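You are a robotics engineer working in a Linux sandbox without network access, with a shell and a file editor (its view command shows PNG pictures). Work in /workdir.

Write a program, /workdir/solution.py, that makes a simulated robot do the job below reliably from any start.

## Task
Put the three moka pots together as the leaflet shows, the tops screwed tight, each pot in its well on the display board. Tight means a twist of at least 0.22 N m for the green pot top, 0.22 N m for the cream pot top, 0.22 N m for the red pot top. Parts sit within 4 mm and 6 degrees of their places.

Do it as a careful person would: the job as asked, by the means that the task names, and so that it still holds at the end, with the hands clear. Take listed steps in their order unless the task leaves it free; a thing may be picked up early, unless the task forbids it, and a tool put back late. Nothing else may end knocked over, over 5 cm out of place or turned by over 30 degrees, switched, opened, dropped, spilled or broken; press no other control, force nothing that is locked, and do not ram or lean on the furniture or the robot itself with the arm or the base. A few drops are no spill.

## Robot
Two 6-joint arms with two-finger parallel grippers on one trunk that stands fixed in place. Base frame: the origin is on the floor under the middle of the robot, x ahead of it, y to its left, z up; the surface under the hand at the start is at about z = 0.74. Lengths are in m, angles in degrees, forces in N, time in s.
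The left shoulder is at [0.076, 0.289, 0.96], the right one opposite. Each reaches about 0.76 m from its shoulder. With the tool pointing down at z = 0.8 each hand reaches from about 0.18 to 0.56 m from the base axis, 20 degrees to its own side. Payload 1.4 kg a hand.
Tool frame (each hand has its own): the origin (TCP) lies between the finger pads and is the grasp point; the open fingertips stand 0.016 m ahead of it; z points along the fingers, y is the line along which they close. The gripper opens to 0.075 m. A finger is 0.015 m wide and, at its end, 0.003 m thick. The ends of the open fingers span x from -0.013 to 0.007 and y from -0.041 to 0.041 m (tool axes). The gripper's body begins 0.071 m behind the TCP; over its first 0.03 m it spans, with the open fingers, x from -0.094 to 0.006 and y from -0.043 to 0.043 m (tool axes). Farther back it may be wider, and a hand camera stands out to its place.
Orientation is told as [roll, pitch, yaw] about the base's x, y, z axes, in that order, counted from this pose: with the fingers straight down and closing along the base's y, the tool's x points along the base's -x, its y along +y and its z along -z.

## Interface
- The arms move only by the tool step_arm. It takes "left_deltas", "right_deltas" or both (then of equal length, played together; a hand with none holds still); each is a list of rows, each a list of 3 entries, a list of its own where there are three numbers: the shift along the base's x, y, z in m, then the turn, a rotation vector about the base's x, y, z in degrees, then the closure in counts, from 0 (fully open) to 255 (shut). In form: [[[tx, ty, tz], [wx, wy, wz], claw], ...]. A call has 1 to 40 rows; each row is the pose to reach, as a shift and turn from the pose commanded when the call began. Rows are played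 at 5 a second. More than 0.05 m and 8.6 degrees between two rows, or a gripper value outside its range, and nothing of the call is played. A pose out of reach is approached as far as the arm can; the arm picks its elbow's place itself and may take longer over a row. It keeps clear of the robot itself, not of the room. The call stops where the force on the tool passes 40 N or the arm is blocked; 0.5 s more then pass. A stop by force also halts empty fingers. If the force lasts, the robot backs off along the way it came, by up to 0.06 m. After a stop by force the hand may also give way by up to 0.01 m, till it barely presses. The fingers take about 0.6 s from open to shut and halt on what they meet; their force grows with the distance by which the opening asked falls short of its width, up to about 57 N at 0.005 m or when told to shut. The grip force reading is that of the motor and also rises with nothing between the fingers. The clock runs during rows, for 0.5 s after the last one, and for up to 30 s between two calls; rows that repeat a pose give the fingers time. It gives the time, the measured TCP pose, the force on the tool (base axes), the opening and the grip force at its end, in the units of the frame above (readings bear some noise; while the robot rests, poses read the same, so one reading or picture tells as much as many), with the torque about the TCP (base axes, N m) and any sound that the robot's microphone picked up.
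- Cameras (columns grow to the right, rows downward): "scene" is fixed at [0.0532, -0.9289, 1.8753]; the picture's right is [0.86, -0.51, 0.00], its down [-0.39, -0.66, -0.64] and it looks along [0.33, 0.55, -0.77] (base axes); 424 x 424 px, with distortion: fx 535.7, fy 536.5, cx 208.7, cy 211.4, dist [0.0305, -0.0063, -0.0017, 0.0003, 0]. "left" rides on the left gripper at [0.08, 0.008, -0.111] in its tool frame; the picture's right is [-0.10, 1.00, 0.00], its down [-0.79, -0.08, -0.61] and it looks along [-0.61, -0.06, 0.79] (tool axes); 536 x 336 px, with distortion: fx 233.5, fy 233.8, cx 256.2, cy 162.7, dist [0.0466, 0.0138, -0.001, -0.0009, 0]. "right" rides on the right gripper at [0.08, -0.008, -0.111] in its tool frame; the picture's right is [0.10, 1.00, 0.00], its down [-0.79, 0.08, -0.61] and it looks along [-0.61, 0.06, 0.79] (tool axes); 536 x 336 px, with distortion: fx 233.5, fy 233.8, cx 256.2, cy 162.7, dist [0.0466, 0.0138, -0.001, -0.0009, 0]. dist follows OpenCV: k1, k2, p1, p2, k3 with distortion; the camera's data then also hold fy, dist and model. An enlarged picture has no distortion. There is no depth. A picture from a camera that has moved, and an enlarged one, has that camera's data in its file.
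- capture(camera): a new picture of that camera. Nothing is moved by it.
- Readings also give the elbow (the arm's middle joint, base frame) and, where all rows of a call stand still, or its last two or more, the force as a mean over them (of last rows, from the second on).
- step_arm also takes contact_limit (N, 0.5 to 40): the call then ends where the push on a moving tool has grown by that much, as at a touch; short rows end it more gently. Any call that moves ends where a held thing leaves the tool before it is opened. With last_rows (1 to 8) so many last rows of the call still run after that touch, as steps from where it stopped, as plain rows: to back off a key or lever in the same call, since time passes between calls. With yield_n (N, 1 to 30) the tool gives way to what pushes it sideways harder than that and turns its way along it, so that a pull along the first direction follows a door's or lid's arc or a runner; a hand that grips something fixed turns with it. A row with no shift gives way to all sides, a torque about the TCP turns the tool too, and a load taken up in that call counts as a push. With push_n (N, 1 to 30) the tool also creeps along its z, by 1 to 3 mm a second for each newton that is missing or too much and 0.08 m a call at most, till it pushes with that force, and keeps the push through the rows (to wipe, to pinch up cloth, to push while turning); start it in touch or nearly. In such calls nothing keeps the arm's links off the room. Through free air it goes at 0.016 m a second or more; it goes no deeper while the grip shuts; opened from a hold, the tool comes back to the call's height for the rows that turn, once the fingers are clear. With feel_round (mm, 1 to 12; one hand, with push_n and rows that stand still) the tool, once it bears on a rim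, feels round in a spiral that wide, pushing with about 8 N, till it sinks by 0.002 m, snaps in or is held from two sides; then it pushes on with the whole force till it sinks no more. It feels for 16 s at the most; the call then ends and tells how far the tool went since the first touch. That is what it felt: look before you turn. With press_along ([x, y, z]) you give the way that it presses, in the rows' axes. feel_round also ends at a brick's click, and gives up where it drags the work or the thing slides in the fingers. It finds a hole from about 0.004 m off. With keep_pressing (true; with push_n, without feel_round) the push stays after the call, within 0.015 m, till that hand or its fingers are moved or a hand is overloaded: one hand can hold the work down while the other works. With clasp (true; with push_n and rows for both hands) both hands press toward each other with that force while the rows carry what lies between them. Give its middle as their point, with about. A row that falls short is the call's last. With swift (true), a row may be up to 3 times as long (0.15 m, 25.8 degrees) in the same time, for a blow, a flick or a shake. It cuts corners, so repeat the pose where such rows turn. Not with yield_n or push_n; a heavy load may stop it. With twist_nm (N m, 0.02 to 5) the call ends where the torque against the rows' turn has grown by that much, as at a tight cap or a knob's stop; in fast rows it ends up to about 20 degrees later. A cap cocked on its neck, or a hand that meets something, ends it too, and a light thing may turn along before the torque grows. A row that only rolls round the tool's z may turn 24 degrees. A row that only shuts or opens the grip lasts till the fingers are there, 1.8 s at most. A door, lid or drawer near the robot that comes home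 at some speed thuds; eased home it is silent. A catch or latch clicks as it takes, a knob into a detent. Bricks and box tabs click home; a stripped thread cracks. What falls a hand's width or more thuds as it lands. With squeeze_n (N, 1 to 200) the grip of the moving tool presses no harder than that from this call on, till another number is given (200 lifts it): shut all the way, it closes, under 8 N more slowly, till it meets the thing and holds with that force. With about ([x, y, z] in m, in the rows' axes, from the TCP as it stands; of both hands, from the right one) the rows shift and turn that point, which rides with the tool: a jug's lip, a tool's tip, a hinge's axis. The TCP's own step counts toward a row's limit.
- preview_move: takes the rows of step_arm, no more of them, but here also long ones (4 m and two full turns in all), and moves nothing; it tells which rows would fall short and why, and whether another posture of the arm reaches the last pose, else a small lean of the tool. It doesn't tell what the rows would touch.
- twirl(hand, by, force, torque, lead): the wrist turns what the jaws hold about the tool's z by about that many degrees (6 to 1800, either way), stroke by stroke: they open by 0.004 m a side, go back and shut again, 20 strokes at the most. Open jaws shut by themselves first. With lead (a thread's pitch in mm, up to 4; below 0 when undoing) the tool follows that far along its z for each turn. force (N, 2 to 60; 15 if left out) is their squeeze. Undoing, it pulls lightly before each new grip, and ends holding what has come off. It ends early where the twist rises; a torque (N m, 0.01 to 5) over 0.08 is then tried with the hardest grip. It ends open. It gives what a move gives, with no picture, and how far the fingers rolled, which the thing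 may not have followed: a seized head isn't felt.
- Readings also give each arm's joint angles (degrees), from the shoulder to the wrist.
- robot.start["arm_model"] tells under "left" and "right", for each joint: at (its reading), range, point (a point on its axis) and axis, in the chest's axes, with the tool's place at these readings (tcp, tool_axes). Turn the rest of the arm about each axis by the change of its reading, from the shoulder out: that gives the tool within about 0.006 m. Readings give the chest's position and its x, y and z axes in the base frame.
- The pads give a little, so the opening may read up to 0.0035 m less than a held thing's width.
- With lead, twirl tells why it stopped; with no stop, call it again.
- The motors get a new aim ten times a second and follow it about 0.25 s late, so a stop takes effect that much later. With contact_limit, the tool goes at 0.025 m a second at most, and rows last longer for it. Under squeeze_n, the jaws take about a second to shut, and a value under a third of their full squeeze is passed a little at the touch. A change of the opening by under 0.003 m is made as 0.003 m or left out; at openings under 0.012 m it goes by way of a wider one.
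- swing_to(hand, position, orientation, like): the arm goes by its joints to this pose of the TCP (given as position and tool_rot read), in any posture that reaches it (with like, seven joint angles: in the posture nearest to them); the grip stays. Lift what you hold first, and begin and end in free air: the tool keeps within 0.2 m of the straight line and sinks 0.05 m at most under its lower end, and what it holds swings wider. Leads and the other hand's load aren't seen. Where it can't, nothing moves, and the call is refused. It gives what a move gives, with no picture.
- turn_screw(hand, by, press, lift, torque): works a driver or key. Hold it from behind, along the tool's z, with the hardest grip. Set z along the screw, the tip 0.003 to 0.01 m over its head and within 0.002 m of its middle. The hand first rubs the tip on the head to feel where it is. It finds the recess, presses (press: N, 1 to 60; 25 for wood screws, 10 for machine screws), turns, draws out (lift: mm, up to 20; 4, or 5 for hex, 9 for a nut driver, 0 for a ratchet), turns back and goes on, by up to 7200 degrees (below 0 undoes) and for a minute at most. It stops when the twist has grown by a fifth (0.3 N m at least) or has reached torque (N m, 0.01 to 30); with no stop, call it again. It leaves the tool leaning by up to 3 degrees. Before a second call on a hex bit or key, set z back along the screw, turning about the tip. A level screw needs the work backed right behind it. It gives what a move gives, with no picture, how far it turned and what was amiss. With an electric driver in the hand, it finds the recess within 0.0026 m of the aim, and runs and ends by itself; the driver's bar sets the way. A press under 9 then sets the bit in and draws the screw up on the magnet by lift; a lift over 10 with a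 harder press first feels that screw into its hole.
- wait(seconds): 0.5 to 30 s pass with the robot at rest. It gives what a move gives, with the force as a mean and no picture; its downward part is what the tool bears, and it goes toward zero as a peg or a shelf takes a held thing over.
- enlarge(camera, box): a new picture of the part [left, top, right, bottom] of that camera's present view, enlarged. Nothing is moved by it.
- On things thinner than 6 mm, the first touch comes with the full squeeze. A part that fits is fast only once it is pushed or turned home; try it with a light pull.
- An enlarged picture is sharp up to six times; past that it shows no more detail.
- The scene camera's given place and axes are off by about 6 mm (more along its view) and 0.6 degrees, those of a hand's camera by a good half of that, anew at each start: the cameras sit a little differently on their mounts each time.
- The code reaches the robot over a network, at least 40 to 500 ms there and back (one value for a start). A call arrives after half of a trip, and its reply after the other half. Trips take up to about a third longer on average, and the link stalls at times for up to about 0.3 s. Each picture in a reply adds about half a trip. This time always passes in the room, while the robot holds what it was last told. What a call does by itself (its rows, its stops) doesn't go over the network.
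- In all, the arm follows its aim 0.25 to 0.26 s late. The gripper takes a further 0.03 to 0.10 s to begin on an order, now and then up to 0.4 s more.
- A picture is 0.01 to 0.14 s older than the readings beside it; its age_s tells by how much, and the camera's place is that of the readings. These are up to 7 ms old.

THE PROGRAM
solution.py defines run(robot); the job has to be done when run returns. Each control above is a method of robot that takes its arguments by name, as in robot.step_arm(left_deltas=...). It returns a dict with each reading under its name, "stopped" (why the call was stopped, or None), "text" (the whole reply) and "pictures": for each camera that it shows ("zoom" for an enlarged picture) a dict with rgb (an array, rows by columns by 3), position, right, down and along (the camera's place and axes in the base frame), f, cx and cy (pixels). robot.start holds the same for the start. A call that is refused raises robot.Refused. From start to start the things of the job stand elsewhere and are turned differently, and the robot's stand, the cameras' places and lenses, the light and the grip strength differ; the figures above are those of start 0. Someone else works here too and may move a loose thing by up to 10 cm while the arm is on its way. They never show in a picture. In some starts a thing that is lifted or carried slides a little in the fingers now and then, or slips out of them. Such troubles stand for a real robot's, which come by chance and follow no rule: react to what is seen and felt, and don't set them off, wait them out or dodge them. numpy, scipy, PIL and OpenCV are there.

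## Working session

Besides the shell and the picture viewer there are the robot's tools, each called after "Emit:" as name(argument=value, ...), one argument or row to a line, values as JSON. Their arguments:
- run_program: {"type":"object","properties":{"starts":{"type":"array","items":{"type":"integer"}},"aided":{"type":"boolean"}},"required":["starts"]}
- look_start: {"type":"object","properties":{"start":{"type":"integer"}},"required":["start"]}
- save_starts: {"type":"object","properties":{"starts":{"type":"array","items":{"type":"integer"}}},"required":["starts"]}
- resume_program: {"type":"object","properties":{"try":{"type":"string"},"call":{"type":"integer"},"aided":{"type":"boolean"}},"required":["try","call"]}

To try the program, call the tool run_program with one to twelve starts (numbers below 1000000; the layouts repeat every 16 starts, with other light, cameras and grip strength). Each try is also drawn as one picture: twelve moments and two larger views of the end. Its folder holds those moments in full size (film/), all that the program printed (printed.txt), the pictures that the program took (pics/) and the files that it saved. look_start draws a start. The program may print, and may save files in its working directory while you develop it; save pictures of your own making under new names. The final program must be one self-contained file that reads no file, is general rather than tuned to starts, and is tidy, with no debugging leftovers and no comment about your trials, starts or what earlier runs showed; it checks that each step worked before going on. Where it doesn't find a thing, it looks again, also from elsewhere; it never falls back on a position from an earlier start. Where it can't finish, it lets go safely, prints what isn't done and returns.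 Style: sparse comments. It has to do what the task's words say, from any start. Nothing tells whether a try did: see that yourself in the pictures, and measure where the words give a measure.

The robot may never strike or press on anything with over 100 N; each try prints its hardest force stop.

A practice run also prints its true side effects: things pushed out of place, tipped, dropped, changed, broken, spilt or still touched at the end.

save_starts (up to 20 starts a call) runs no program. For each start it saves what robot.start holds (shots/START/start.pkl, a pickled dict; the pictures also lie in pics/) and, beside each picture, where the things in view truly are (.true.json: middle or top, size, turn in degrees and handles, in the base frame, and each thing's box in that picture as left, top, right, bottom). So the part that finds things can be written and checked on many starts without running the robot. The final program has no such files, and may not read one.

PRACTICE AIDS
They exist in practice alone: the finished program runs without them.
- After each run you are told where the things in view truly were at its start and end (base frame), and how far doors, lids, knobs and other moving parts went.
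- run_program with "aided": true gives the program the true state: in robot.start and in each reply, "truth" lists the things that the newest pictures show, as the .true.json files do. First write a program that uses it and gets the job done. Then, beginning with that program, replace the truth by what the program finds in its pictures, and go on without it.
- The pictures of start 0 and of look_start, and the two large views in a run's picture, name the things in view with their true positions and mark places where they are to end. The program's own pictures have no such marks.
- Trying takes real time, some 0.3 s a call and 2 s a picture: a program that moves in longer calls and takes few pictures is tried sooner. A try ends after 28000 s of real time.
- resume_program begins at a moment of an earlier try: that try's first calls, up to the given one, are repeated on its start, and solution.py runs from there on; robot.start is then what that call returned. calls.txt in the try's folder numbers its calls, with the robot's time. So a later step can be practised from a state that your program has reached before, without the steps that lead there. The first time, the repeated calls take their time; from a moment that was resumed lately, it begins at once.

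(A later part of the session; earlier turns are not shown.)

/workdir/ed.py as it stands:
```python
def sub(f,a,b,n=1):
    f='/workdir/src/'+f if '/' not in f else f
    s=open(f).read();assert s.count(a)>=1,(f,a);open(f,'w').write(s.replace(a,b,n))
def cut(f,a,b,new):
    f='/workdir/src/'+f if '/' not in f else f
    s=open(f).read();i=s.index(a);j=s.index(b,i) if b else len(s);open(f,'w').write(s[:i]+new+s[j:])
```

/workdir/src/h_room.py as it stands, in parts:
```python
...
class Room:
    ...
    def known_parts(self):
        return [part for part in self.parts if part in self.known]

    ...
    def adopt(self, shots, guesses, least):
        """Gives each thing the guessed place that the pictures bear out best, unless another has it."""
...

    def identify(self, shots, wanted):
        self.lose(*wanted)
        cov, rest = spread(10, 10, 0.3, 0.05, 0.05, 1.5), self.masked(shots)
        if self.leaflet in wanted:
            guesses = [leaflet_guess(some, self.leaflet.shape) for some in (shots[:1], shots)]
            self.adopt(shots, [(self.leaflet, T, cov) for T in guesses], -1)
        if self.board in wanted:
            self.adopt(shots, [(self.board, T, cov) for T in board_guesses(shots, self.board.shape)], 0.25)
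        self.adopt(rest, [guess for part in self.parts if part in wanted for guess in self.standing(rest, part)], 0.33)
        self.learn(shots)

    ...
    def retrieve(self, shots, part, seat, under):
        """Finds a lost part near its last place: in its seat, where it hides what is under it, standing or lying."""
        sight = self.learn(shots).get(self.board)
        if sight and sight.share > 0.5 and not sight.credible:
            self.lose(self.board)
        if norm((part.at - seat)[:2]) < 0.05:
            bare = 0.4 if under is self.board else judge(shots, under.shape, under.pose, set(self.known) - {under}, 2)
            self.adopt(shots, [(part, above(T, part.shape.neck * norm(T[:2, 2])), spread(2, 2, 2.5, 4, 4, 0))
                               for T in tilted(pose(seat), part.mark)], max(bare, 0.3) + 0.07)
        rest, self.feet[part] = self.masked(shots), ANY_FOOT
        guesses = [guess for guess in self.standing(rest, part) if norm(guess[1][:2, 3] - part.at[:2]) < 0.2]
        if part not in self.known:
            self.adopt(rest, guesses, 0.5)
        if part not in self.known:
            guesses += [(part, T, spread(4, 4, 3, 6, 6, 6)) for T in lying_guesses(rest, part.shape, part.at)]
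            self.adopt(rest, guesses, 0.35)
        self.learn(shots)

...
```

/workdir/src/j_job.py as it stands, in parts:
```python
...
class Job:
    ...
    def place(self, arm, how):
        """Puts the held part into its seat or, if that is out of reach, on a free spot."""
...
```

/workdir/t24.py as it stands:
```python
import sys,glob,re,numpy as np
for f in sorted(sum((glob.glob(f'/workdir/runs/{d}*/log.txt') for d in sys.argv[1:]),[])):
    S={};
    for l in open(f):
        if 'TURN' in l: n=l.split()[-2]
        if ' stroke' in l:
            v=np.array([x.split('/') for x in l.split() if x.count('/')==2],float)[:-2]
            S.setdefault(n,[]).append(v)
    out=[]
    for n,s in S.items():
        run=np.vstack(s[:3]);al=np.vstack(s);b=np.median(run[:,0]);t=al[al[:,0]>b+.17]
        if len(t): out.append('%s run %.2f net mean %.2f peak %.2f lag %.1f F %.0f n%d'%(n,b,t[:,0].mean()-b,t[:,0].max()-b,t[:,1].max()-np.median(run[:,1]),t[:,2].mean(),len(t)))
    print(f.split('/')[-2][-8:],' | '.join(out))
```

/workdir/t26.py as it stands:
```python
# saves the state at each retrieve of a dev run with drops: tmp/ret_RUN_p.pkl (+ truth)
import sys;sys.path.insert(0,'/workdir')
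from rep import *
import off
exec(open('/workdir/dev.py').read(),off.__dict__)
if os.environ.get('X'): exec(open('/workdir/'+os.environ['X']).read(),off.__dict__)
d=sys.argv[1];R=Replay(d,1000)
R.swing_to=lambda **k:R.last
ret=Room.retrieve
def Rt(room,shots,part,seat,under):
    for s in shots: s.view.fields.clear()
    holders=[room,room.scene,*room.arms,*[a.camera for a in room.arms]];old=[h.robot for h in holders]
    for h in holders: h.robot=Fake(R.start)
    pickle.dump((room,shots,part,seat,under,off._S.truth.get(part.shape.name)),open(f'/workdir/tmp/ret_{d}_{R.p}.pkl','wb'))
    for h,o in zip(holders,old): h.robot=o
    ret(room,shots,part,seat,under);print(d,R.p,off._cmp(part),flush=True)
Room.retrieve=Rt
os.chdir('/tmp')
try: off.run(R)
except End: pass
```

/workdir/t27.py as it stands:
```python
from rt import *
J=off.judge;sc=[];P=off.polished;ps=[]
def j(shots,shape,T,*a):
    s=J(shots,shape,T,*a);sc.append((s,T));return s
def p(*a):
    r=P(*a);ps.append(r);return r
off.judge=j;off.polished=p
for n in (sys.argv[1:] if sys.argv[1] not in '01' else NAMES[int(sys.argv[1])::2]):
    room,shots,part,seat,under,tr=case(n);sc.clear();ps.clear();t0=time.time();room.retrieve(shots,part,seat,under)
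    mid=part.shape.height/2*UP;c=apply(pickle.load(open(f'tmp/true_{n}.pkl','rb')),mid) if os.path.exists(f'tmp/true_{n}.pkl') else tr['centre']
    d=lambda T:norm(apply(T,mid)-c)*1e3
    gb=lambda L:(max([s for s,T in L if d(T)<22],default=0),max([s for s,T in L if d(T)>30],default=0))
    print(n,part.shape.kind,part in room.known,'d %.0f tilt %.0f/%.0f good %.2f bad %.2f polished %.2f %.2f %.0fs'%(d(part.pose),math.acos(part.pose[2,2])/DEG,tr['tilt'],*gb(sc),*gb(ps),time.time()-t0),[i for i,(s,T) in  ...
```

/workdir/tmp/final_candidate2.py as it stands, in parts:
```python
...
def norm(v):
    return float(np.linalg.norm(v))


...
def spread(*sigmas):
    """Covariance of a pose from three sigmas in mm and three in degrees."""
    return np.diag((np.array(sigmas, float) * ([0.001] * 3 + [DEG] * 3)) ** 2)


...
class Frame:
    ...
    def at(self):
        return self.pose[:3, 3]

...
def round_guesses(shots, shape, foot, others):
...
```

```bash
cd /workdir; cat src/j_job.py
```

```text
# ---------------------------------------------------------------- the job

TIGHT = 0.22
TRIES = 2
IN_HAND = spread(1.5, 1.5, 1, 2, 3, 2)
LOOKOUTS = ((20, 0.22), (10, 0.5), (-25, 0.5), (-55, 0.3), (-25, 0.22))


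def folded(arm, swing=50):
    return DEG * np.array([swing * arm.side, -15, 25, -10, 0, 0])


def held_out(arm):
    return DEG * np.array([-20 * arm.side, 10, 42, -142, -80 * arm.side, 90 * arm.side])


class Job:
    def __init__(self, robot):
        self.room = Room(robot)
        self.planner = Planner(self.room)
        self.steps = [Handling(self.room, pot[kind]) for kind in KINDS for pot in self.room.pots[::-1]]
        self.worker, self.other = self.room.arms
        self.parked = set()

    def bend(self, arm, angles):
        self.parked.discard(arm)
        for stop in self.planner.route(arm, angles):
            arm.bend(stop)

    def park(self, arm):
        if arm not in self.parked:
            self.bend(arm, folded(arm))
            self.parked.add(arm)

    def travel(self, arm, T):
        self.park(self.worker if arm is self.other else self.other)
        if arm is self.other:
            self.worker, self.other = arm, self.worker
        arm.chain.drift(0.03)
        self.bend(arm, arm.chain.solve(arm.aim(T)))

    def approach(self, arm, T, entry):
        """Travels to the upper station over T, or as near to it as the arm reaches."""
        far, near = stations(T, entry)
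        poses = (blend(far, near, s) for s in (0, 0.3, 0.6))
        self.travel(arm, next((P for P in poses if arm.chain.angles_for(P, MARGIN / 4) is not None), near))

    def rise(self, arm, height):
        q = self.planner.raised(arm.chain, arm.chain.solve(arm.command), arm.pose[2, 3] + height)
        arm.line(arm.chain.frames(q)[6], 0.008)

    def look_out(self, arm, heading, reach, box=None):
        """Looks from high up at the table, this far from the arm's base."""
        radius = float(np.clip(reach - 0.04, 0.18, 0.38))
        tilt = max(5 * DEG, math.atan2(reach - radius + 0.08, 0.33) - 20 * DEG)
        self.travel(arm, pose(arm.chain.base, rot_z(heading)) @ pose((radius, 0, 0), rot_y(-tilt)))
        return Shot(arm.picture(box), arm.camera)

    def look_round(self, point):
        shots, nearest = [], self.room.nearest_arm(point)
        for arm in (self.worker, self.other):
            heading, reach = arm.chain.heading(point), norm((point - arm.chain.base)[:2])
            if arm is nearest or reach < 0.65:
                arm.open_to(Gripper.opening)
                shots += [self.look_out(arm, heading + side / reach, reach + farther, CLOSE)
                          for side, farther in ((0, 0.03), (0.09, -0.05), (0, -0.13), (-0.09, -0.05))]
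        return shots

    def survey(self):
        """Finds all that stands loose, with the scene camera and both hands' cameras."""
        room = self.room
        loose = [thing for thing in room.things if thing.parent is None]
        for arm in (self.worker, self.other):
            swing = min((50, 80, 110, 135), key=lambda s: room.hidden_by(arm, folded(arm, s)) + 4e-5 * s)
            self.bend(arm, folded(arm, swing))
            self.parked.add(arm)
        shots = [room.overview()]
        room.identify(shots, [thing for thing in loose if thing not in room.known])
        for arm in room.arms:
            some = [self.look_out(arm, swing * arm.side * DEG, reach) for swing, reach in LOOKOUTS]
            room.calibrate(arm, some)
            shots += some
        room.identify(shots, loose)
        room.identify(shots, [thing for thing in loose if thing not in room.known])

    def find(self, how):
        """Looks for a missing part round its last place, then everywhere."""
        room, part = self.room, how.part
        if room.board in room.known and part not in room.known and part.local is not None:
            room.retrieve(self.look_round(part.at), part, how.seat(), how.stack()[-1])
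        for thing in (room.board, part):
            if thing not in room.known:
                self.survey()
            if thing not in room.known:
                raise Trouble(f"the {thing.shape.name} was not found")

    def reach(self, arm, how, yaw, tilt):
        """Brings the fingers down at a part, looking twice on the way."""
        arm.open_to(how.free)
        self.approach(arm, how.grasp(yaw, tilt), how.rise())
        self.room.look(arm, [how.part])
        arm.ease(stations(how.grasp(yaw, tilt), how.rise())[1])
        self.room.look(arm, [how.part], CLOSE)
        grasp = how.grasp(yaw, tilt)
        if self.room.clearance([grasp], arm.gap, None, how.touched())[0] < 0.0005:
            raise Trouble(f"something is in the way at the {how.part.shape.name}")
        arm.creep(above(grasp, 0.006), contact_limit=18)
        arm.creep(grasp, contact_limit=18)
        if distance(arm.pose, grasp, 0.007, 6) > 1:
            raise Trouble(f"the hand did not get to the {how.part.shape.name}")

    def hold(self, arm, how):
        arm.grip(Gripper.opening if how.inside else 0, how.squeeze)
        if not how.holds(arm.gap):
            self.room.lose(how.part)
            raise Trouble(f"the fingers missed the {how.part.shape.name}")

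    def pick(self, how):
        _, arm, yaw, tilt = self.planner.taking(how)
        self.reach(arm, how, yaw, tilt)
        self.hold(arm, how)
        how.part.put(inv(arm.pose) @ how.part.pose, IN_HAND, arm.chain)
        heights = np.arange(0.02, 0.09, 0.01)
        clear = self.room.clearance([above(arm.pose, h) for h in heights], arm.gap, self.room.load(arm))
        self.rise(arm, heights[np.argmax(clear > 0.004)])

    def turn_over(self, how):
        """Holds a plate out to the other hand, which takes it from the other side."""
        part, giver, taker = how.part, self.worker, self.other

        def grasp(back):
            across = rot_z(yaw_of(inv(part.local)) + taker.side * math.pi / 2)
            return part.pose @ pose((part.shape.height - how.depth + Gripper.tip + back) * UP, across)

        self.bend(giver, held_out(giver))
        self.check(giver, how, CLOSE)
        in_hand, part.local = part.local, part.local @ pose(0.009 * UP, rot_y(math.pi))
        try:
            taker.open_to(how.free)
            taker.chain.drift(0.1)
            self.bend(taker, taker.chain.solve(taker.aim(grasp(0.06))))
            for back in (0.025, 0):
                self.room.look(taker, [part], CLOSE)
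                taker.creep(grasp(back + 0.006))
                taker.creep(grasp(back))
            self.hold(taker, how)
            self.worker, self.other, in_hand = taker, giver, inv(taker.pose) @ part.pose
        finally:
            part.put(in_hand, IN_HAND, self.worker.chain)
            self.other.grip(how.free)
            taker.move(taker.pose @ pose(0.06 * UP), 0.008)

    def check(self, arm, how, box, *others):
        """Makes sure of the part in the hand, which may have slid."""
        if not how.holds(arm.gap):
            raise Trouble(f"the {how.part.shape.name} slipped")
        self.room.estimate.loosen(how.part, spread(1.5, 0.3, 1.5, 1, 3, 0))
        self.room.look(arm, [how.part, *others], box)

    def check_seat(self, arm, how, over):
        """Looks from the side at the last part of the stack; one that has shifted has to be mounted anew."""
        under = how.stack()[-1]
        self.travel(arm, self.planner.beside(arm, over, how.seat()))
        self.check(arm, how, None, how.board, under)
        if any(step.part is under and norm(step.misfit()[0]) > 0.006 for step in self.steps):
            under.put(under.pose, spread(2, 2, 2, 3, 3, 3))
            raise Trouble(f"the {under.shape.name} has shifted")

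    def place(self, arm, how):
        """Puts the held part into its seat or, if that is out of reach, on a free spot."""
        part = how.part
        spot, yaw = self.planner.putting(arm, how, [None, *self.planner.spots(how, arm)])
        entry, short = (0, -0.0005) if spot else (how.entry, how.short)

        def hand():
            return how.hand(part.local, spot, yaw)

        def stuck():
            return (arm.pose - hand())[2, 3] > how.stuck

        if not spot:
            self.check_seat(arm, how, stations(hand(), entry)[0])
        self.approach(arm, hand(), entry)
        self.check(arm, how, None)
        for _ in range(3):
            arm.ease(stations(hand(), entry)[1])
            self.check(arm, how, CLOSE)
            arm.creep(above(hand(), entry + 0.003))
            arm.creep(above(hand(), short))
            if stuck():
                arm.stir(0.004)
            if not stuck():
                break
        arm.grip(how.free)
        self.leave(arm, how, hand() @ part.local)

    def leave(self, arm, how, place):
        """Draws back from a part and looks at it, in doubt from another side too."""
        room, part = self.room, how.part
        part.put(place, spread(2, 2, 2.5, 3, 3, 3))
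        room.estimate.loosen(how.pot["boiler"], spread(1, 1, 0, 0, 0, 0))
        self.rise(arm, how.depth + 0.012)
        if abs(arm.gap - how.free) > 0.01:
            arm.grip(how.free)
        if room.look(arm, [part], CLOSE) < SURE or not how.sits():
            self.rise(arm, 0.04)
            self.travel(arm, self.planner.beside(arm, arm.pose, part.at))
            room.estimate.loosen(part, spread(2, 2, 2, 1, 1, 0))
            room.look(arm, [part])

    def press_home(self, how):
        """Pushes down the high side of a part that is cocked in its seat."""
        part, arm = how.part, self.room.nearest_arm(how.part.at)

        def fingers(T):
            high = part.mark + (part.shape.radius - 0.003) * unit(part.pose[2, :3] * (1, 1, 0))
            return pose(apply(T, high) + Gripper.tip * UP, rot_z(arm.chain.heading(part.at)))

        arm.open_to(how.free)
        self.approach(arm, fingers(part.pose), 0)
        self.room.look(arm, [part])
        arm.open_to(0.004)
        arm.ease(stations(fingers(part.pose), 0)[1])
        home = pose(how.seat(), righting(part.pose) @ part.pose[:3, :3])
        with contextlib.suppress(Stopped):
            for T in (part.pose, home):
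                arm.creep(fingers(T), contact_limit=18)
        self.rise(arm, 0.02)
        self.leave(arm, how, home)

    def stroke(self, arm, how, yaw, angle, push):
        """Turns a top clockwise, pressing it down so that its well brakes the boiler; gives the last twist."""
        self.hold(arm, how)
        turns, twists = np.linspace(0, angle, math.ceil(angle / DEG / 8) + 1), []
        for chunk in np.array_split(turns, math.ceil(len(turns) / 5)):
            arm.play([arm.aim(above(how.grasp(yaw - turn, 0), -how.press)) for turn in chunk])
            how.press = float(np.clip(how.press + (push - arm.force[2]) / 4000, 0.002, 0.028))
            twists.append(arm.torque[2])
        arm.move(how.grasp(yaw - angle, 0))
        arm.grip(how.free)
        how.part.local = how.part.local @ pose(R=rot_z(-angle))
        for thing, cov in ((how.board, spread(1, 1, 0, 0, 0, 0.5)), (how.base, spread(1, 1, 0, 0, 0, 0)),
                           (how.part, spread(0.5, 0.5, 1.5, 0.5, 0.5, 0))):
            self.room.estimate.loosen(thing, cov)
        return np.mean(twists[-3:]) - max(arm.torque[2], 0)

    def turn(self, how, tight):
        """Screws a top tight, then turns the whole pot on in its well till the handle points as in the leaflet."""
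        arm, yaw, span = self.planner.turning(how)
        self.reach(arm, how, yaw, 0)
        how.press, play, push = 0.004, 2 * DEG, 26 - 3 * how.part.shape.size
        for turned in np.arange(0, 6, span / (2 * math.pi)):
            angle = min(span, (how.askew() + play) % (2 * math.pi)) if tight else span
            if turned > 2.7 and not tight:
                push = min(push + 2, 31)
            tight |= self.stroke(arm, how, yaw, angle, push) > 1.25 * TIGHT
            if tight and abs(how.askew() + play) < 1.5 * DEG:
                break
            back = np.linspace(yaw - angle, yaw, math.ceil(angle / DEG / 8) + 1)
            arm.play([arm.aim(how.grasp(y, 0)) for y in back])
            self.room.look(arm, [how.part], CLOSE)
            arm.move(how.grasp(yaw, 0))
        self.rise(arm, how.depth + 0.012)
        yaw = max((yaw, yaw - span), key=lambda y: abs(wrap(yaw_of(how.part.pose) - y)))
        self.approach(arm, how.grasp(yaw, 0), how.depth)
        self.room.look(arm, [how.part])
        if not (tight and how.sits(screwed=True)):
            raise Trouble(f"the {how.part.shape.name} did not screw down")
        how.settle(screwed=True)

    def screw(self, how):
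        self.turn(how, tight=False)
        for _ in range(2):
            if not -4 * DEG < how.askew() < 2.5 * DEG:
                self.turn(how, tight=True)

    def mount(self, how):
        for count in range(6):
            self.find(how)
            if how.sits():
                how.settle()
                if how.inside:
                    self.screw(how)
                return
            if how.cocked() and count < 2:
                self.press_home(how)
                continue
            if not how.part.held:
                self.pick(how)
            if how.part.shape.kind == "plate" and not self.room.shows_holes(self.worker, how.part):
                self.turn_over(how)
            else:
                self.place(self.worker, how)
        raise Trouble(f"the {how.part.shape.name} did not go into its place")

    def set_down(self, arm, how):
        """Lowers what the hand holds by touch, on to a free spot if there is a way to one."""
        part = how.part
        with contextlib.suppress(Trouble):
            spot, yaw = self.planner.putting(arm, how, self.planner.spots(how, arm))
            self.travel(arm, above(how.hand(part.local, spot, yaw), 0.04))
        with contextlib.suppress(Trouble):
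            lowest = apply(part.pose, part.shape.skin)[:, 2].min()
            arm.move(above(arm.pose, TABLE - 0.002 - lowest), 0.004, contact_limit=14)
        arm.grip(how.free)
        part.put(part.pose, spread(3, 3, 3, 3, 3, 3))
        self.rise(arm, how.depth + 0.02)

    def recover(self, arm, how):
        part = how.part
        with contextlib.suppress(Trouble):
            if not part.held:
                arm.grip(how.free)
            self.rise(arm, 0.02 + (0 if part.held else how.depth))
        if part.held and not how.holds(arm.gap):
            self.room.lose(part.put(pose((*part.at[:2], TABLE)), np.zeros((6, 6))))
            arm.open_to(how.free)
            with contextlib.suppress(Trouble):
                self.rise(arm, 0.02)

    def next_step(self):
        """The steps come in the leaflet's order; one that keeps failing waits for the other pots."""
        firsts = [next((how for how in self.steps if how.pot is pot and not how.done()), None)
                  for pot in self.room.pots[::-1]]
        return min((how for how in firsts if how and how.failures < 3 * TRIES), default=None,
                   key=lambda how: (how.failures >= 2 * TRIES, KINDS.index(how.part.shape.kind), how.failures >= TRIES))

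    def work(self):
        self.survey()
        self.planner.note_table()
        while how := self.next_step():
            try:
                how.mounted = False
                self.unload(how if {how.part, how.board} <= set(self.room.known) else None)
                self.mount(how)
                how.mounted = True
            except Trouble as trouble:
                print(f"{how.part.shape.name}: {trouble}")
                how.failures += 1
                if self.worker not in self.parked:
                    self.recover(self.worker, how)

    def unload(self, but=None):
        for how in self.steps:
            if how.part.held and how is not but:
                self.set_down(self.worker, how)

    def withdraw(self):
        self.unload()
        self.park(self.worker)
        self.park(self.other)


def run(robot):
    job = Job(robot)
    for stage in (job.work, job.withdraw):
        try:
            stage()
        except (Trouble, robot.Refused) as trouble:
            print(f"stopped: {trouble}")
    missing = [how.part.shape.name for how in job.steps if not how.done()]
    print("not done: " + ", ".join(missing) if missing else "all three pots are put together")
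```

```bash
cd /workdir; export OMP_NUM_THREADS=1; python t24.py 041 2>&1 | tail -30; ls tmp/ret_* | tail -50; cat rt.py
```

```text
start161 green run 0.10 net mean 0.32 peak 0.38 lag 2.4 F 26 n15
start162 red run 0.07 net mean 0.39 peak 0.46 lag 2.6 F 20 n12 | cream run 0.07 net mean 0.39 peak 0.46 lag 2.5 F 23 n5 | green run 0.07 net mean 0.31 peak 0.45 lag 2.6 F 25 n16
start163 red run 0.07 net mean 0.35 peak 0.44 lag 2.0 F 20 n3 | cream run 0.08 net mean 0.36 peak 0.45 lag 2.8 F 24 n13 | green run 0.11 net mean 0.34 peak 0.44 lag 2.8 F 26 n4
start164 green run 0.09 net mean 0.33 peak 0.45 lag 2.4 F 26 n13
start165 red run 0.08 net mean 0.45 peak 0.55 lag 3.1 F 21 n11 | cream run 0.09 net mean 0.41 peak 0.49 lag 2.7 F 24 n6 | green run 0.07 net mean 0.31 peak 0.47 lag 2.6 F 26 n13
start166 red run 0.05 net mean 0.41 peak 0.44 lag 2.9 F 20 n5 | cream run 0.06 net mean 0.38 peak 0.44 lag 2.9 F 24 n4 | green run 0.06 net mean 0.33 peak 0.41 lag 2.4 F 26 n15
tmp/ret_029_start102_54.pkl
tmp/ret_029_start102_70.pkl
tmp/ret_029_start102_82.pkl
tmp/ret_029_start103_38.pkl
tmp/ret_029_start103_60.pkl
tmp/ret_029_start103_76.pkl
tmp/ret_029_start103_93.pkl
tmp/ret_029_start104_48.pkl
tmp/ret_029_start104_60.pkl
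tmp/ret_029_start104_76.pkl
tmp/ret_029_start105_53.pkl
tmp/ret_029_start105_69.pkl
tmp/ret_029_start105_85.pkl
tmp/ret_029_start106_56.pkl
tmp/ret_029_start106_72.pkl
tmp/ret_029_start106_88.pkl
tmp/ret_029_start107_105.pkl
tmp/ret_029_start107_53.pkl
tmp/ret_029_start107_69.pkl
tmp/ret_029_start107_81.pkl
tmp/ret_029_start107_95.pkl
tmp/ret_029_start108_109.pkl
tmp/ret_029_start108_51.pkl
tmp/ret_029_start108_63.pkl
tmp/ret_029_start108_85.pkl
tmp/ret_029_start108_99.pkl
tmp/ret_034_start141_56.pkl
import sys;sys.path.insert(0,'/workdir')
from ghost import *
def case(n):
    f=glob.glob('/workdir/tmp/ret_*start%s.pkl'%n)[0];c=pickle.load(open(f,'rb'))
    if len(c)==5: c=(*c,{'centre':[.605,.107,.756],'tilt':60,'yaw':101})
    return c
NAMES=sorted(f.split('start')[1][:-4] for f in glob.glob('/workdir/tmp/ret_*.pkl'))
def crops(shots,point,shape=None,T=None,r=70):
    out=[]
    for s in shots:
        uv=s.view.project(apply(inv(s.pose),np.array(point))).astype(int)
        if (uv>0).all() and (uv<s.view.size).all():
            im=(s.view.rgb*(0.5+0.5*s.view.clear[...,None])).astype(np.uint8)
            if T is not None: im=draw(s.view,visible_outline(s.view,shape,inv(s.pose)@T)[0],im)
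            out.append(np.pad(im,((r,r),(r,r),(0,0)))[uv[1]:uv[1]+2*r,uv[0]:uv[0]+2*r])
    return out
def sheet(rows):
    n=max(map(len,rows));z=np.zeros_like(next(r[0] for r in rows if r))
    if os.path.exists('tmp/a.png'): os.remove('tmp/a.png')
    Image.fromarray(np.vstack([np.hstack(r+[z]*(n-len(r))) for r in rows])).save('tmp/a.png')
```

```bash
cd /workdir; export OMP_NUM_THREADS=1; (X=x_slip.py timeout 560 python t26.py 041_start161 > tmp/o161.txt 2>&1 &  X=x_slip.py timeout 560 python t26.py 041_start162 > tmp/o162.txt 2>&1; wait); grep '^041' tmp/o161.txt tmp/o162.txt; ls tmp/ret_041*
```

```text
tmp/o161.txt:041_start161 49 small boiler [ 338.6   68.4  751.1] tilt 0.5 yaw -0 | err [ 4.6  1.4 -0.9] tilt 0 yaw 179
tmp/o161.txt:041_start161 65 medium funnel [ 574.9   28.2  739.9] tilt 0.2 | err [ 3.9 -0.8 -0.1] tilt 0 yaw -81
tmp/o161.txt:041_start161 82 small funnel [400.3 -16.2 740.2] tilt 0.3 | err [ 4.3  0.8  0.2] tilt 0 yaw -49
tmp/o161.txt:041_start161 100 large plate [493.4 -60.1 752.7] tilt 32.3 | err [153.4 158.9 -68.3] tilt 0 yaw -4
tmp/o161.txt:041_start161 108 medium plate [488.  -63.9 758.3] tilt 0.8 | err [ 3.   0.1  0.3] tilt 0 yaw -81
tmp/o161.txt:041_start161 119 small plate [ 470.7   17.5  758.8] tilt 1.2 | err [ 3.7 -0.5  0.8] tilt 0 yaw -87
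tmp/o161.txt:041_start161 134 large plate [487.  -62.2 754. ] tilt 8.0 | err [147.  156.8 -67. ] tilt 0 yaw -4
tmp/o161.txt:041_start161 146 medium plate [487.  -58.5 743.7] tilt 12.0 | err [  2.    5.5 -14.3] tilt 0 yaw -81
tmp/o161.txt:041_start161 154 medium plate [ 630.2   36.9  749.8] tilt 39.0 | err [145.2 100.9  -8.2] tilt 0 yaw -81
tmp/o161.txt:041_start161 176 green lid [ 295.5 -458.9  739.3] tilt 0.5 | err [ 1.5  2.1 -0.7] tilt 0 yaw 10
tmp/o162.txt:041_start162 35 large boiler [ 399.3  212.3  739.2] tilt 0.1 yaw -0 | err [ -1.7 -10.7  -0.8] tilt 0 yaw -90
tmp/o162.txt:041_start162 57 large boiler [ 406.5  272.9  739. ] tilt 0.1 yaw 0 | err [ -1.5 -11.1  -1. ] tilt 0 yaw -90
tmp/o162.txt:041_start162 73 large funnel [369.7 -93.3 743.6] tilt 60.1 | err [  9.7  13.7  35.6] tilt 60 yaw -50
tmp/o162.txt:041_start162 96 medium funnel [272.8 -13.4 775.6] tilt 22.7 | err [-6.2  0.6 13.6] tilt 23 yaw -128
tmp/o162.txt:041_start162 119 small funnel [ 351.2   19.3  740.3] tilt 0.1 | err [-2.8 -9.7  0.3] tilt 0 yaw -72
tmp/o162.txt:041_start162 136 large plate [ 368.8 -194.1  740.5] tilt 0.5 | err [-3.2 -9.1  0.5] tilt 0 yaw -95
tmp/o162.txt:041_start162 156 medium plate [279.7 -26.6 810.7] tilt 1.0 | err [-2.3 -8.6  0.7] tilt 0 yaw -77
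tmp/o162.txt:041_start162 169 small plate [ 295.8   99.9  802.9] tilt 1.2 | err [-2.2 -9.1  0.9] tilt 0 yaw -95
tmp/o162.txt:041_start162 220 red lid [ 414.2  360.3  739.7] tilt 0.2 | err [ -2.8 -10.7  -0.3] tilt 0 yaw -136
tmp/o162.txt:041_start162 236 cream lid [ 397.2  236.   740.1] tilt 0.6 | err [ -0.8 -10.    0.1] tilt 0 yaw 37
tmp/o162.txt:041_start162 248 green lid [ 394.6 -393.2  739. ] tilt 0.2 | err [-3.4 -8.2 -1. ] tilt 0 yaw 139
tmp/ret_041_start161_100.pkl
tmp/ret_041_start161_108.pkl
tmp/ret_041_start161_119.pkl
tmp/ret_041_start161_134.pkl
tmp/ret_041_start161_146.pkl
tmp/ret_041_start161_154.pkl
tmp/ret_041_start161_176.pkl
tmp/ret_041_start161_49.pkl
tmp/ret_041_start161_65.pkl
tmp/ret_041_start161_82.pkl
tmp/ret_041_start162_119.pkl
tmp/ret_041_start162_136.pkl
tmp/ret_041_start162_156.pkl
tmp/ret_041_start162_169.pkl
tmp/ret_041_start162_220.pkl
tmp/ret_041_start162_236.pkl
tmp/ret_041_start162_248.pkl
tmp/ret_041_start162_35.pkl
tmp/ret_041_start162_57.pkl
tmp/ret_041_start162_73.pkl
tmp/ret_041_start162_96.pkl
```

```bash
cd /workdir; cat src/b_shapes.py; cat x_slip.py
```

```text
# ---------------------------------------------------------------- the things of the job

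SIZES = ("small", "medium", "large")
COLOURS = ("green", "cream", "red")
KINDS = ("boiler", "funnel", "plate", "top", "lid")


def circle(r, z, n):
    a = np.linspace(0, 2 * math.pi, n, endpoint=False)
    c, s = np.cos(a), np.sin(a)
    return np.stack([r * c, r * s, z + 0 * a], 1), np.stack([-s, c, 0 * a], 1)


def segment(a, b, n):
    a, b = np.asarray(a, float), np.asarray(b, float)
    return a + np.linspace(0.06, 0.94, n)[:, None] * (b - a), np.tile(unit(b - a), (n, 1))


def polygon(corners, spacing):
    return [(*segment(a, b, int(math.dist(a, b) / spacing)), 1) for a, b in zip(corners, corners[1:] + corners[:1])]


def joined(pieces):
    return (np.vstack([p[0] for p in pieces]), np.vstack([p[1] for p in pieces]),
            np.concatenate([np.full(len(p[0]), float(p[2])) for p in pieces]))


class Round:
    """A turned part, given in mm as (radius, height) above the middle of its foot."""

    def __init__(self, kind, size):
        self.kind, self.size = kind, size
        self.name = f"{(COLOURS if kind in ('top', 'lid') else SIZES)[size]} {kind}"
        n = 23.5 + 3.5 * size
        paint = ("green", "plain", "red")[size]
        blocks, sides = [], []
        if kind == "boiler":
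            h, b = 52 + 8 * size, 32 + 5 * size
            profile = [(0, 0), (b - 2, 0), (b, 2), (b - 0.3, 11), (n + 2.1, h - 13), (n, h - 12),
                       (n, h - 1), (n - 0.8, h), (n - 2.7, h), (n - 2.7, 3), (0, 3)]
            rings = [(n - 2.7, h, 1), (n - 0.8, h, 0.7), (n + 2.1, h - 13, 0.7), (b, 2, 0.3)]
            flanks, sides, patches = [2, 3, 5], [(3, 6)], {"plain": [(n - 1.7, h)]}
            blocks = [(0, b, h / 2), (0, (b + n) / 2 + 1, h - 13), (0, n + 2.1, h)]
        elif kind == "funnel":
            h, cup = 44 + 8 * size, 28.2 + 5 * size
            profile = [(0, 0), (4.5, 0), (4.5, cup - 9), (n - 3.9, cup), (n - 3.9, h - 1.2),
                       (n - 1, h - 1.2), (n - 1, h), (n - 5.3, h), (n - 5.3, cup), (0, cup)]
            rings = [(n - 5.3, h, 1), (n - 1, h, 1), (n - 3.9, cup, 0.5), (n - 5.3, cup, 0.3)]
            flanks, sides, patches = [1, 2, 3], [(1, 3), (3, 5)], {"plain": [(n - 3, h)]}
        elif kind == "plate":
            h = 7.5
            profile = [(0, 0), (n - 8, 0), (n - 7, 2.6), (n - 0.9, 2.6), (n - 0.9, 6.6), (n - 1.8, h), (0, h)]
            rings = [(n - 7.2, h, 0.6), (n - 0.9, 6.6, 1), (n - 0.9, 2.6, 0.8)]
            flanks, patches = [], {"plain": [(n - 4, h)]}
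        elif kind == "top":
            h = 66 + 8 * size
            profile = [(0, 16), (n + 1.2, 16), (n + 1.2, 0), (n + 3.5, 0), (n + 3.5, 18.2), (n + 0.2, 20.3),
                       (n + 7, h), (n + 4.4, h), (n - 1.6, 18.3), (6, 18.3), (3.5, h - 17.6), (0, h - 17.6)]
            rings = [(n + 4.4, h, 1), (n + 7, h, 1), (3.5, h - 17.6, 1), (n + 3.5, 18.2, 0.7),
                     (n + 0.2, 20.3, 0.6), (n + 3.5, 0, 0.3), (n - 1.6, 18.3, 0.5)]
            flanks, patches = [5], {paint: [(n + 3, h - 8), (n, h - 32), (n + 6.5, h - 8), (n + 4, h - 32)]}
            blocks = [(0, n + 7, h), (-n - 7, 11, h), (n + 26, 15, h)]
            bends = np.array([(n + 12, 0, h - 10), (n + 25, 0, h - 9.5), (n + 32, 0, h - 18), (n + 34, 0, h - 40)])
            self.handle = joined([(*segment(a / 1000, b / 1000, 6), 1) for a, b in zip(bends, bends[1:])])[:2]
        else:
            h = 29
            profile = [(0, 0), (n + 2, 0), (n + 3, 5), (n + 7, 5), (n + 7, 7), (8, 14), (8, 24),
                       (7, 27), (4, 28.6), (0, h)]
            rings = [(n + 7, 7, 1), (8, 14, 0.7)]
            flanks, patches = [5], {paint: [(n, 10)], "black": [(7.5, 26)]}
        self.height = h / 1000
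        self.profile = np.array(profile) / 1000
        self.radius = self.profile[:, 0].max()
        self.neck = n / 1000
        self.rings = [(r / 1000, z / 1000, w) for r, z, w in rings]
        self.flanks = flanks
        self.patches = [(np.vstack([circle(r, z, 40)[0] for r, z in at]) / 1000, colour)
                        for colour, at in patches.items()]
        self.leans = [math.atan2(*(self.profile[j] - self.profile[i])[::-1]) for i, j in sides]
        self.mark = np.array([0, 0, self.rings[0][1]])
        self.blocks = np.divide(blocks, 1000) if blocks else [(0, self.radius, self.height)]
        self.foot = circle(self.neck, 0, 8)[0]
        self.skin = np.vstack([circle(r, z, 16)[0] for r, z in self.profile])
        self.hull = np.vstack([circle(r, 0, 10)[0] + (x, 0, 0) for x, r, _ in self.blocks] + [(0, 0, 0)])

    def rest(self, lean):
        """Its pose on a level surface, leaning toward x, with its middle over the origin."""
        lowest = (self.profile @ (abs(math.sin(lean)), -math.cos(lean))).max()
        return pose((-self.height / 2 * math.sin(lean), 0, lowest), rot_y(lean))

    def distance(self, pts):
        return np.min([np.maximum(np.hypot(pts[..., 0] - x, pts[..., 1]) - r, np.abs(pts[..., 2] - top / 2) - top / 2)
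                       for x, r, top in self.blocks], 0)

    def hides(self, pts, eye):
        """Which of the points (own frame) the body hides from the eye."""
        d = eye - pts
        length = np.linalg.norm(d, axis=1, keepdims=True)
        d = d / length
        (r0, z0), (dr, dz) = self.profile[:-1].T, np.diff(self.profile, axis=0).T
        dz = np.where(dz == 0, 1e-5, dz)
        k = dr / dz
        u, v = r0 + k * (pts[:, 2:] - z0), k * d[:, 2:]
        a = (d[:, :2] ** 2).sum(1, keepdims=True) - v * v + 1e-12
        b = (pts[:, :2] * d[:, :2]).sum(1, keepdims=True) - u * v
        disc = b * b - a * ((pts[:, :2] ** 2).sum(1, keepdims=True) - u * u)
        hit = np.zeros(len(pts), bool)
        for sign in (-1, 1):
            t = (-b + sign * np.sqrt(np.abs(disc))) / a
            s = (pts[:, 2:] + t * d[:, 2:] - z0) / dz
            hit |= ((disc > 0) & (t > 0.0003) & (t < length) & (s >= 0) & (s <= 1)).any(1)
        return hit

    def outline(self, eye, spacing=0.002):
        """Points, tangents and weights of the edges that are seen from the eye."""
        pieces = [(*circle(r, z, max(12, int(2 * math.pi * r / spacing))), w) for r, z, w in self.rings]
        for i in self.flanks:
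            (r0, z0), (r1, z1) = self.profile[i], self.profile[i + 1]
            c = (r0 + (r1 - r0) / (z1 - z0) * (eye[2] - z0)) / max(norm(eye[:2]), 1e-6)
            for side in (-1, 1) if abs(c) < 0.95 else ():
                R = rot_z(math.atan2(eye[1], eye[0]) + side * math.acos(c))
                count = max(2, int((z1 - z0) * norm(eye[:2]) / norm(eye) / spacing))
                pieces.append((*segment(R @ (r0, 0, z0), R @ (r1, 0, z1), count), 0.4))
        pts, tangents, weights = joined(pieces)
        seen = ~self.hides(pts, eye)
        return pts[seen], tangents[seen], weights[seen]


class Board:
    kind, name, patches = "board", "display board", ()
    half = np.array([0.19, 0.06])
    height, floor, radius = 0.018, 0.012, 0.2
    wells = np.array([[-0.135, 0.005, 0], [-0.005, 0.005, 0], [0.13, 0.005, 0]])
    well_radii = (0.0333, 0.0383, 0.0433)
    mark, foot = np.array([0, 0, height]), CUBE * (*half, 0)

    def distance(self, pts):
        return np.maximum((np.abs(pts[..., :2]) - self.half).max(-1), pts[..., 2] - self.height)

    def hides(self, pts, eye):
        d = eye - pts
        through = pts + d * ((self.height - pts[:, 2]) / d[:, 2])[:, None]
        open_air = (np.linalg.norm(through[:, None, :2] - self.wells[:, :2], axis=2) < self.well_radii).any(1)
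        return (pts[:, 2] < self.height - 0.0003) & (np.abs(through[:, :2]) < self.half).all(1) & ~open_air

    def outline(self, eye, spacing=0.002):
        pieces = []
        for centre, r in zip(self.wells, self.well_radii):
            pts, tangents = circle(r, self.height, int(4 * r / spacing))
            pieces.append((pts + centre, tangents, 1))
        corners = [(*(self.half * s), self.height) for s in ((1, 1), (-1, 1), (-1, -1), (1, -1))]
        return joined(pieces + polygon(corners, 2 * spacing))


class Leaflet:
    """The slanted card; its origin is the middle of its lower edge."""

    kind, name, patches = "leaflet", "leaflet", ()
    half, lean, depth, height, radius = 0.21, 0.15, 0.193, 0.265, 0.25
    mark, foot = np.array([lean, 0, height]) / 2, (CUBE + (1, 0, 0)) * (lean / 2, half, 0)
    facing = unit((-height, 0, lean))

    def distance(self, pts):
        return np.max([pts @ self.facing, np.abs(pts[..., 1]) - self.half, pts[..., 2] - self.height], 0)

    def corners(self, margin=0.0):
        ends = [self.mark + s * (norm(self.mark) + margin) * unit(self.mark) for s in (-1, -1, 1, 1)]
        return [end + (0, s * (self.half + margin), 0) for end, s in zip(ends, (-1, 1, 1, -1))]

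    def hides(self, pts, eye):
        s = (pts @ self.facing) / ((pts - eye) @ self.facing)
        through = pts + s[:, None] * (eye - pts)
        return (s > 0) & (s < 1) & (np.abs(through[:, 1]) < self.half) & (through[:, 2] < self.height)

    def outline(self, eye, spacing=0.002):
        pts, tangents, weights = joined(polygon(self.corners(), 3 * spacing))
        return pts, tangents, 0.3 * weights

# dev only: lets parts go at a random moment of the carrying, to practise the recovery
SLIP={'boiler':.5,'funnel':.7,'plate':1,'lid':1}
_limit[:]=4,40
_slipped=set();_rows=[None];_hold=Job.hold;_play=Arm.play
def _holding(j,arm,how):
    _hold(j,arm,how);_rows[0]=None
    if how not in _slipped:
        _slipped.add(how);rng=np.random.default_rng(int(abs(arm.pose[0,3])*1e6))
        if rng.uniform()<SLIP.get(how.part.shape.kind,0): _rows[:]=int(rng.integers(3,22)),how
def _playing(arm,aims,**k):
    if _rows[0] is None or k: return _play(arm,aims,**k)
    n,how=_rows
    if not how.part.held: _rows[0]=None;return _play(arm,aims,**k)
    if n>=len(aims): _rows[0]=max(0,n-len(aims)-2);return _play(arm,aims,**k)
    _rows[0]=None;aims=(list(aims)+[aims[-1]]*2)[:n+3];wide=int(255*(1-min(arm.gap+.012,.075)/.075))
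    rows=[[(T[:3,3]-arm.command[:3,3]).tolist(),(rotvec(T[:3,:3]@arm.command[:3,:3].T)/DEG).tolist(),arm.claw if i<n else wide] for i,T in enumerate(aims)]
    arm.note(arm.robot.step_arm(**{arm.name+'_deltas':rows}));arm.command=aims[-1]
    LOG('EVENT DROP',how.part.shape.name,how.part.at*1e3)
    arm.grip(0,how.squeeze)
    raise Stopped('let go')
Job.hold=_holding;Arm.play=_playing
```

```bash
cd /workdir; export OMP_NUM_THREADS=1; cp -r src src_bak7; cat > tmp/e.py <<'EOF'
from ed import *
sub('src/h_room.py','''    def identify(self, shots, wanted):''','''    def perched(self, shots, part):
        """Guesses on the rims of the parts near its last place."""
        return [(part, T, spread(4, 4, 3, 4, 4, 0))
                for host in self.known_parts() if norm((host.at - part.at)[:2]) < 0.1
                for T in round_guesses(shots, part.shape, host.at[2] + host.shape.height - 0.002, [])
                if norm(T[:2, 3] - host.at[:2]) < host.shape.radius]

    def identify(self, shots, wanted):''')
sub('src/h_room.py','''        if part not in self.known:
            self.adopt(rest, guesses, 0.5)
''','''        if part not in self.known:
            guesses += self.perched(rest, part)
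            self.adopt(rest, guesses, 0.5)
''')
EOF
PYTHONPATH=. python tmp/e.py; cat off.py | head -20; cat ghost.py | head -30; time python t27.py 161_100
```

```text
import glob,pickle,time,sys,json
for f in sorted(glob.glob('/workdir/src/*.py')): exec(compile(open(f).read(),f,'exec'))
from mont import mont
np.set_printoptions(precision=2,suppress=True,linewidth=190)
def tsize(n): return 0 if ('small' in n or 'green' in n) else 1 if ('medium' in n or 'cream' in n) else 2
def tshape(n): return Board() if 'board' in n else Round(n.split()[-1],tsize(n))
def tpose(t):
    c=np.array(t['centre']);c[2]=t['foot_top_z'][0];R=rot_z(t['yaw']*DEG)
    if 'pot top' in t['name']: c-=R@(.011,0,0)
    return pose(c,R)
def rd(r,h): return pose(r[h+'_position'],Rotation.from_euler('xyz',r[h+'_tool_rot'],degrees=True).as_matrix())
def draw(view,pts,im=None,s=1,col=(0,255,255)):
    if im is None: im=cv2.resize(view.rgb.astype(np.uint8),None,fx=s,fy=s,interpolation=cv2.INTER_CUBIC)
    for u in np.round((view.project(pts)+.5)*s-.5).astype(int):
        if 0<=u[0]<im.shape[1] and 0<=u[1]<im.shape[0]: im[u[1],u[0]]=col
    return im
def unpack(p):
    v=View(p);v.clear=p['clear'].astype(np.float32);return v
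def survey(k):
    d=pickle.load(open(glob.glob(f'/workdir/runs/01[67]_start{k}/survey.pkl')[0],'rb'))
# replay of a clean run from its pictures alone (needs shots/N/start.pkl)
import sys;sys.path.insert(0,'/workdir')
from rep import *
import off
class Ghost:
    class Refused(Exception): pass
    def __init__(s,d,upto):
        s.start=pickle.load(open('/workdir/shots/%s/start.pkl'%d.split('start')[1],'rb'));s.upto=upto;s.p=0
        s.files=sorted([f for f in glob.glob(f'/workdir/runs/{d}/pics/*.png') if not os.path.basename(f).startswith('000_')],key=lambda f:int(os.path.basename(f).split('_')[0]))
        s.last={k:v for k,v in s.start.items() if k!='pictures'};s.last.update(stopped=None,text='');s.width=0
    def step_arm(s,**k):
        h='left' if 'left_deltas' in k else 'right';a=s.job.room.arms[h=='right'];t,w,c=k[h+'_deltas'][-1]
        s.last[h+'_position']=a.command[:3,3]+t
        s.last[h+'_tool_rot']=Rotation.from_matrix(rot(np.array(w)*DEG)@a.command[:3,:3]).as_euler('xyz',True)
        s.last[h+'_finger_gap']=s.width-.001 if c==255 else .075*(1-c/255)
        return s.last
    def capture(s,camera,box=None):
        if s.p>=s.upto: raise End
        f=s.files[s.p];s.p+=1
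        return {'pictures':{'zoom' if box else camera:{**json.load(open(f[:-3]+'json')),'rgb':np.array(Image.open(f).convert('RGB'))}}}
    enlarge=capture
def ghost(d,upto):
    R=Ghost(d,upto);R.job=job=Job(R);hold=Job.hold
    def H(j,arm,how): R.width=how.width;hold(j,arm,how)
    Job.hold=H
    return R,job
161_100 plate True d 4 tilt 1/0 good 0.72 bad 0.44 polished 0.00 0.00 11s [] 
real	0m11.472s
user	0m10.858s
sys	0m0.600s
```

```bash
cd /workdir; export OMP_NUM_THREADS=1; ( (for s in 163 165; do X=x_slip.py python t26.py 041_start$s > tmp/o$s.txt 2>&1; done) & (for s in 164 166; do X=x_slip.py python t26.py 041_start$s > tmp/o$s.txt 2>&1; done); wait; python t27.py 0 > tmp/r0.txt 2>&1 & python t27.py 1 > tmp/r1.txt 2>&1; wait ); cat tmp/r0.txt tmp/r1.txt | sort
```

```text
Still running in the background as job /tmp/bash_jobs.1000/29045e196388 (pid 7898).
```

```bash
cd /workdir; ls tmp/ret_*.pkl | wc -l; cat tmp/r0.txt tmp/r1.txt | sort
```

```text
81
102_54 funnel True d 7 tilt 0/0 good 0.71 bad 0.21 polished 0.31 0.16 100s [] 
102_70 funnel True d 6 tilt 0/0 good 0.54 bad 0.25 polished 0.00 0.00 11s [] 
102_82 funnel True d 6 tilt 0/0 good 0.85 bad 0.35 polished 0.00 0.00 5s [] 
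103_38 boiler True d 2 tilt 0/0 good 0.68 bad 0.00 polished 0.00 0.00 7s [] 
103_60 funnel True d 0 tilt 62/62 good 0.64 bad 0.25 polished 0.34 0.16 100s [0, 1, 133, 139] 
103_76 funnel True d 0 tilt 60/60 good 0.76 bad 0.20 polished 0.41 0.19 92s [0, 1, 2, 15] 
103_93 funnel True d 0 tilt 73/73 good 0.64 bad 0.40 polished 0.35 0.19 78s [0, 10, 24, 37] 
104_48 funnel True d 0 tilt 41/41 good 0.69 bad 0.30 polished 0.31 0.18 100s [3, 4, 9, 13] 
104_60 funnel True d 3 tilt 1/1 good 0.77 bad 0.18 polished 0.00 0.00 10s [] 
104_76 funnel True d 0 tilt 72/72 good 0.68 bad 0.56 polished 0.28 0.24 78s [7, 11, 38, 41] 
105_53 funnel True d 7 tilt 0/0 good 0.74 bad 0.24 polished 0.00 0.00 11s [] 
105_69 funnel True d 0 tilt 61/61 good 0.71 bad 0.35 polished 0.39 0.19 87s [0, 1, 2, 3] 
105_85 funnel True d 7 tilt 0/0 good 0.66 bad 0.30 polished 0.00 0.00 9s [] 
106_56 funnel True d 7 tilt 0/0 good 0.80 bad 0.15 polished 0.00 0.00 13s [] 
106_72 funnel True d 6 tilt 0/0 good 0.81 bad 0.14 polished 0.00 0.00 11s [] 
106_88 funnel True d 7 tilt 0/0 good 0.77 bad 0.37 polished 0.00 0.00 9s [] 
107_105 funnel True d 22 tilt 65/52 good 0.41 bad 0.24 polished 0.21 0.19 90s [] 
107_53 funnel True d 5 tilt 0/0 good 0.71 bad 0.22 polished 0.00 0.00 10s [] 
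107_69 funnel True d 27 tilt 62/53 good 0.41 bad 0.38 polished 0.21 0.20 93s [] WRONG
107_81 funnel True d 6 tilt 0/0 good 0.62 bad 0.32 polished 0.00 0.00 10s [] 
107_95 funnel True d 0 tilt 52/52 good 0.51 bad 0.39 polished 0.24 0.20 90s [171] 
108_109 funnel True d 1 tilt 60/60 good 0.55 bad 0.75 polished 0.14 0.15 96s [142] 
108_51 funnel True d 0 tilt 60/60 good 0.67 bad 0.35 polished 0.27 0.18 100s [4, 104, 121, 162] 
108_63 funnel True d 0 tilt 88/88 good 0.48 bad 0.35 polished 0.28 0.20 90s [0, 1, 10, 13] 
108_99 funnel True d 0 tilt 60/60 good 0.65 bad 0.33 polished 0.28 0.16 101s [0, 114, 119, 144] 
161_100 plate True d 4 tilt 1/0 good 0.72 bad 0.44 polished 0.00 0.00 12s [] 
161_119 plate True d 4 tilt 1/0 good 0.79 bad 0.52 polished 0.00 0.00 12s [] 
```

```bash
cd /workdir; cat tmp/r0.txt tmp/r1.txt | sort | grep -v '^10'
```

```text
141_56 funnel True d 2 tilt 60/60 good 0.52 bad 0.39 polished 0.22 0.20 92s [1, 36] 
161_100 plate True d 4 tilt 1/0 good 0.72 bad 0.44 polished 0.00 0.00 12s [] 
161_108 plate True d 3 tilt 1/0 good 0.83 bad 0.36 polished 0.00 0.00 8s [] 
161_119 plate True d 4 tilt 1/0 good 0.79 bad 0.52 polished 0.00 0.00 12s [] 
161_134 plate True d 225 tilt 8/0 good 0.00 bad 0.55 polished 0.00 0.38 47s [] WRONG
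161_146 plate True d 16 tilt 12/0 good 0.42 bad 0.38 polished 0.22 0.26 54s [] 
161_154 plate True d 179 tilt 39/0 good 0.44 bad 0.65 polished 0.23 0.28 41s [] WRONG
161_176 lid True d 3 tilt 1/0 good 0.80 bad 0.08 polished 0.00 0.00 4s [] 
161_49 boiler True d 5 tilt 0/0 good 0.65 bad 0.00 polished 0.00 0.00 9s [] 
161_65 funnel True d 4 tilt 0/0 good 0.63 bad 0.29 polished 0.00 0.00 10s [] 
161_82 funnel True d 4 tilt 0/0 good 0.74 bad 0.64 polished 0.00 0.00 10s [] 
162_119 funnel True d 10 tilt 0/0 good 0.80 bad 0.72 polished 0.00 0.00 10s [] 
162_136 plate True d 10 tilt 1/0 good 0.80 bad 0.31 polished 0.00 0.00 10s [] 
162_156 plate True d 9 tilt 1/0 good 0.65 bad 0.36 polished 0.00 0.00 9s [] 
162_169 plate True d 9 tilt 1/0 good 0.65 bad 0.34 polished 0.00 0.00 8s [] 
162_220 lid True d 11 tilt 0/0 good 0.88 bad 0.00 polished 0.00 0.00 3s [] 
162_236 lid True d 10 tilt 1/0 good 0.94 bad 0.26 polished 0.00 0.00 11s [] 
162_248 lid True d 9 tilt 0/0 good 0.84 bad 0.07 polished 0.00 0.00 4s [] 
162_35 boiler True d 11 tilt 0/0 good 0.71 bad 0.29 polished 0.00 0.00 8s [] 
162_57 boiler True d 11 tilt 0/0 good 0.72 bad 0.17 polished 0.00 0.00 7s [] 
162_73 funnel True d 10 tilt 60/60 good 0.71 bad 0.28 polished 0.34 0.18 97s [] 
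162_96 funnel True d 9 tilt 23/23 good 0.74 bad 0.00 polished 0.00 0.00 10s [] 
163_115 plate True d 9 tilt 26/153 good 0.78 bad 0.29 polished 0.43 0.20 37s [] 
163_127 plate True d 10 tilt 1/180 good 0.82 bad 0.27 polished 0.00 0.00 6s [] 
163_184 lid True d 12 tilt 0/0 good 0.87 bad 0.58 polished 0.00 0.00 3s [] 
163_196 lid True d 12 tilt 0/0 good 0.94 bad 0.00 polished 0.00 0.00 4s [] 
163_208 lid True d 2 tilt 0/0 good 0.88 bad 0.11 polished 0.00 0.00 3s [] 
163_42 boiler True d 8 tilt 0/0 good 0.70 bad 0.16 polished 0.00 0.00 11s [] 
163_79 plate True d 7 tilt 1/0 good 0.82 bad 0.35 polished 0.00 0.00 4s [] 
163_97 plate True d 8 tilt 1/0 good 0.84 bad 0.37 polished 0.00 0.00 9s [] 
164_109 boiler False d 94 tilt 0/167 good 0.28 bad 0.33 polished 0.16 0.17 142s [] WRONG
164_140 boiler True d 6 tilt 0/0 good 0.80 bad 0.09 polished 0.00 0.00 7s [] 
164_158 plate True d 7 tilt 16/16 good 0.74 bad 0.74 polished 0.36 0.19 38s [182] 
164_189 lid True d 8 tilt 2/8 good 0.51 bad 0.22 polished 0.00 0.00 9s [] 
164_64 boiler True d 6 tilt 0/0 good 0.79 bad 0.25 polished 0.00 0.00 7s [] 
165_114 plate True d 4 tilt 23/158 good 0.75 bad 0.78 polished 0.29 0.25 45s [0, 1, 2, 8] 
165_195 lid True d 6 tilt 0/0 good 0.89 bad 0.13 polished 0.00 0.00 7s [] 
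165_223 lid True d 2 tilt 0/0 good 0.89 bad 0.08 polished 0.00 0.00 4s [] 
165_77 funnel True d 4 tilt 0/0 good 0.82 bad 0.74 polished 0.00 0.00 10s [] 
166_107 plate True d 4 tilt 1/0 good 0.71 bad 0.23 polished 0.00 0.00 5s [] 
166_144 plate True d 3 tilt 2/168 good 0.60 bad 0.29 polished 0.00 0.00 7s [] 
166_218 lid True d 5 tilt 0/0 good 0.92 bad 0.00 polished 0.00 0.00 3s [] 
166_37 boiler True d 4 tilt 0/0 good 0.62 bad 0.24 polished 0.00 0.00 7s [] 
166_71 funnel True d 4 tilt 1/0 good 0.70 bad 0.19 polished 0.00 0.00 10s [] 
```

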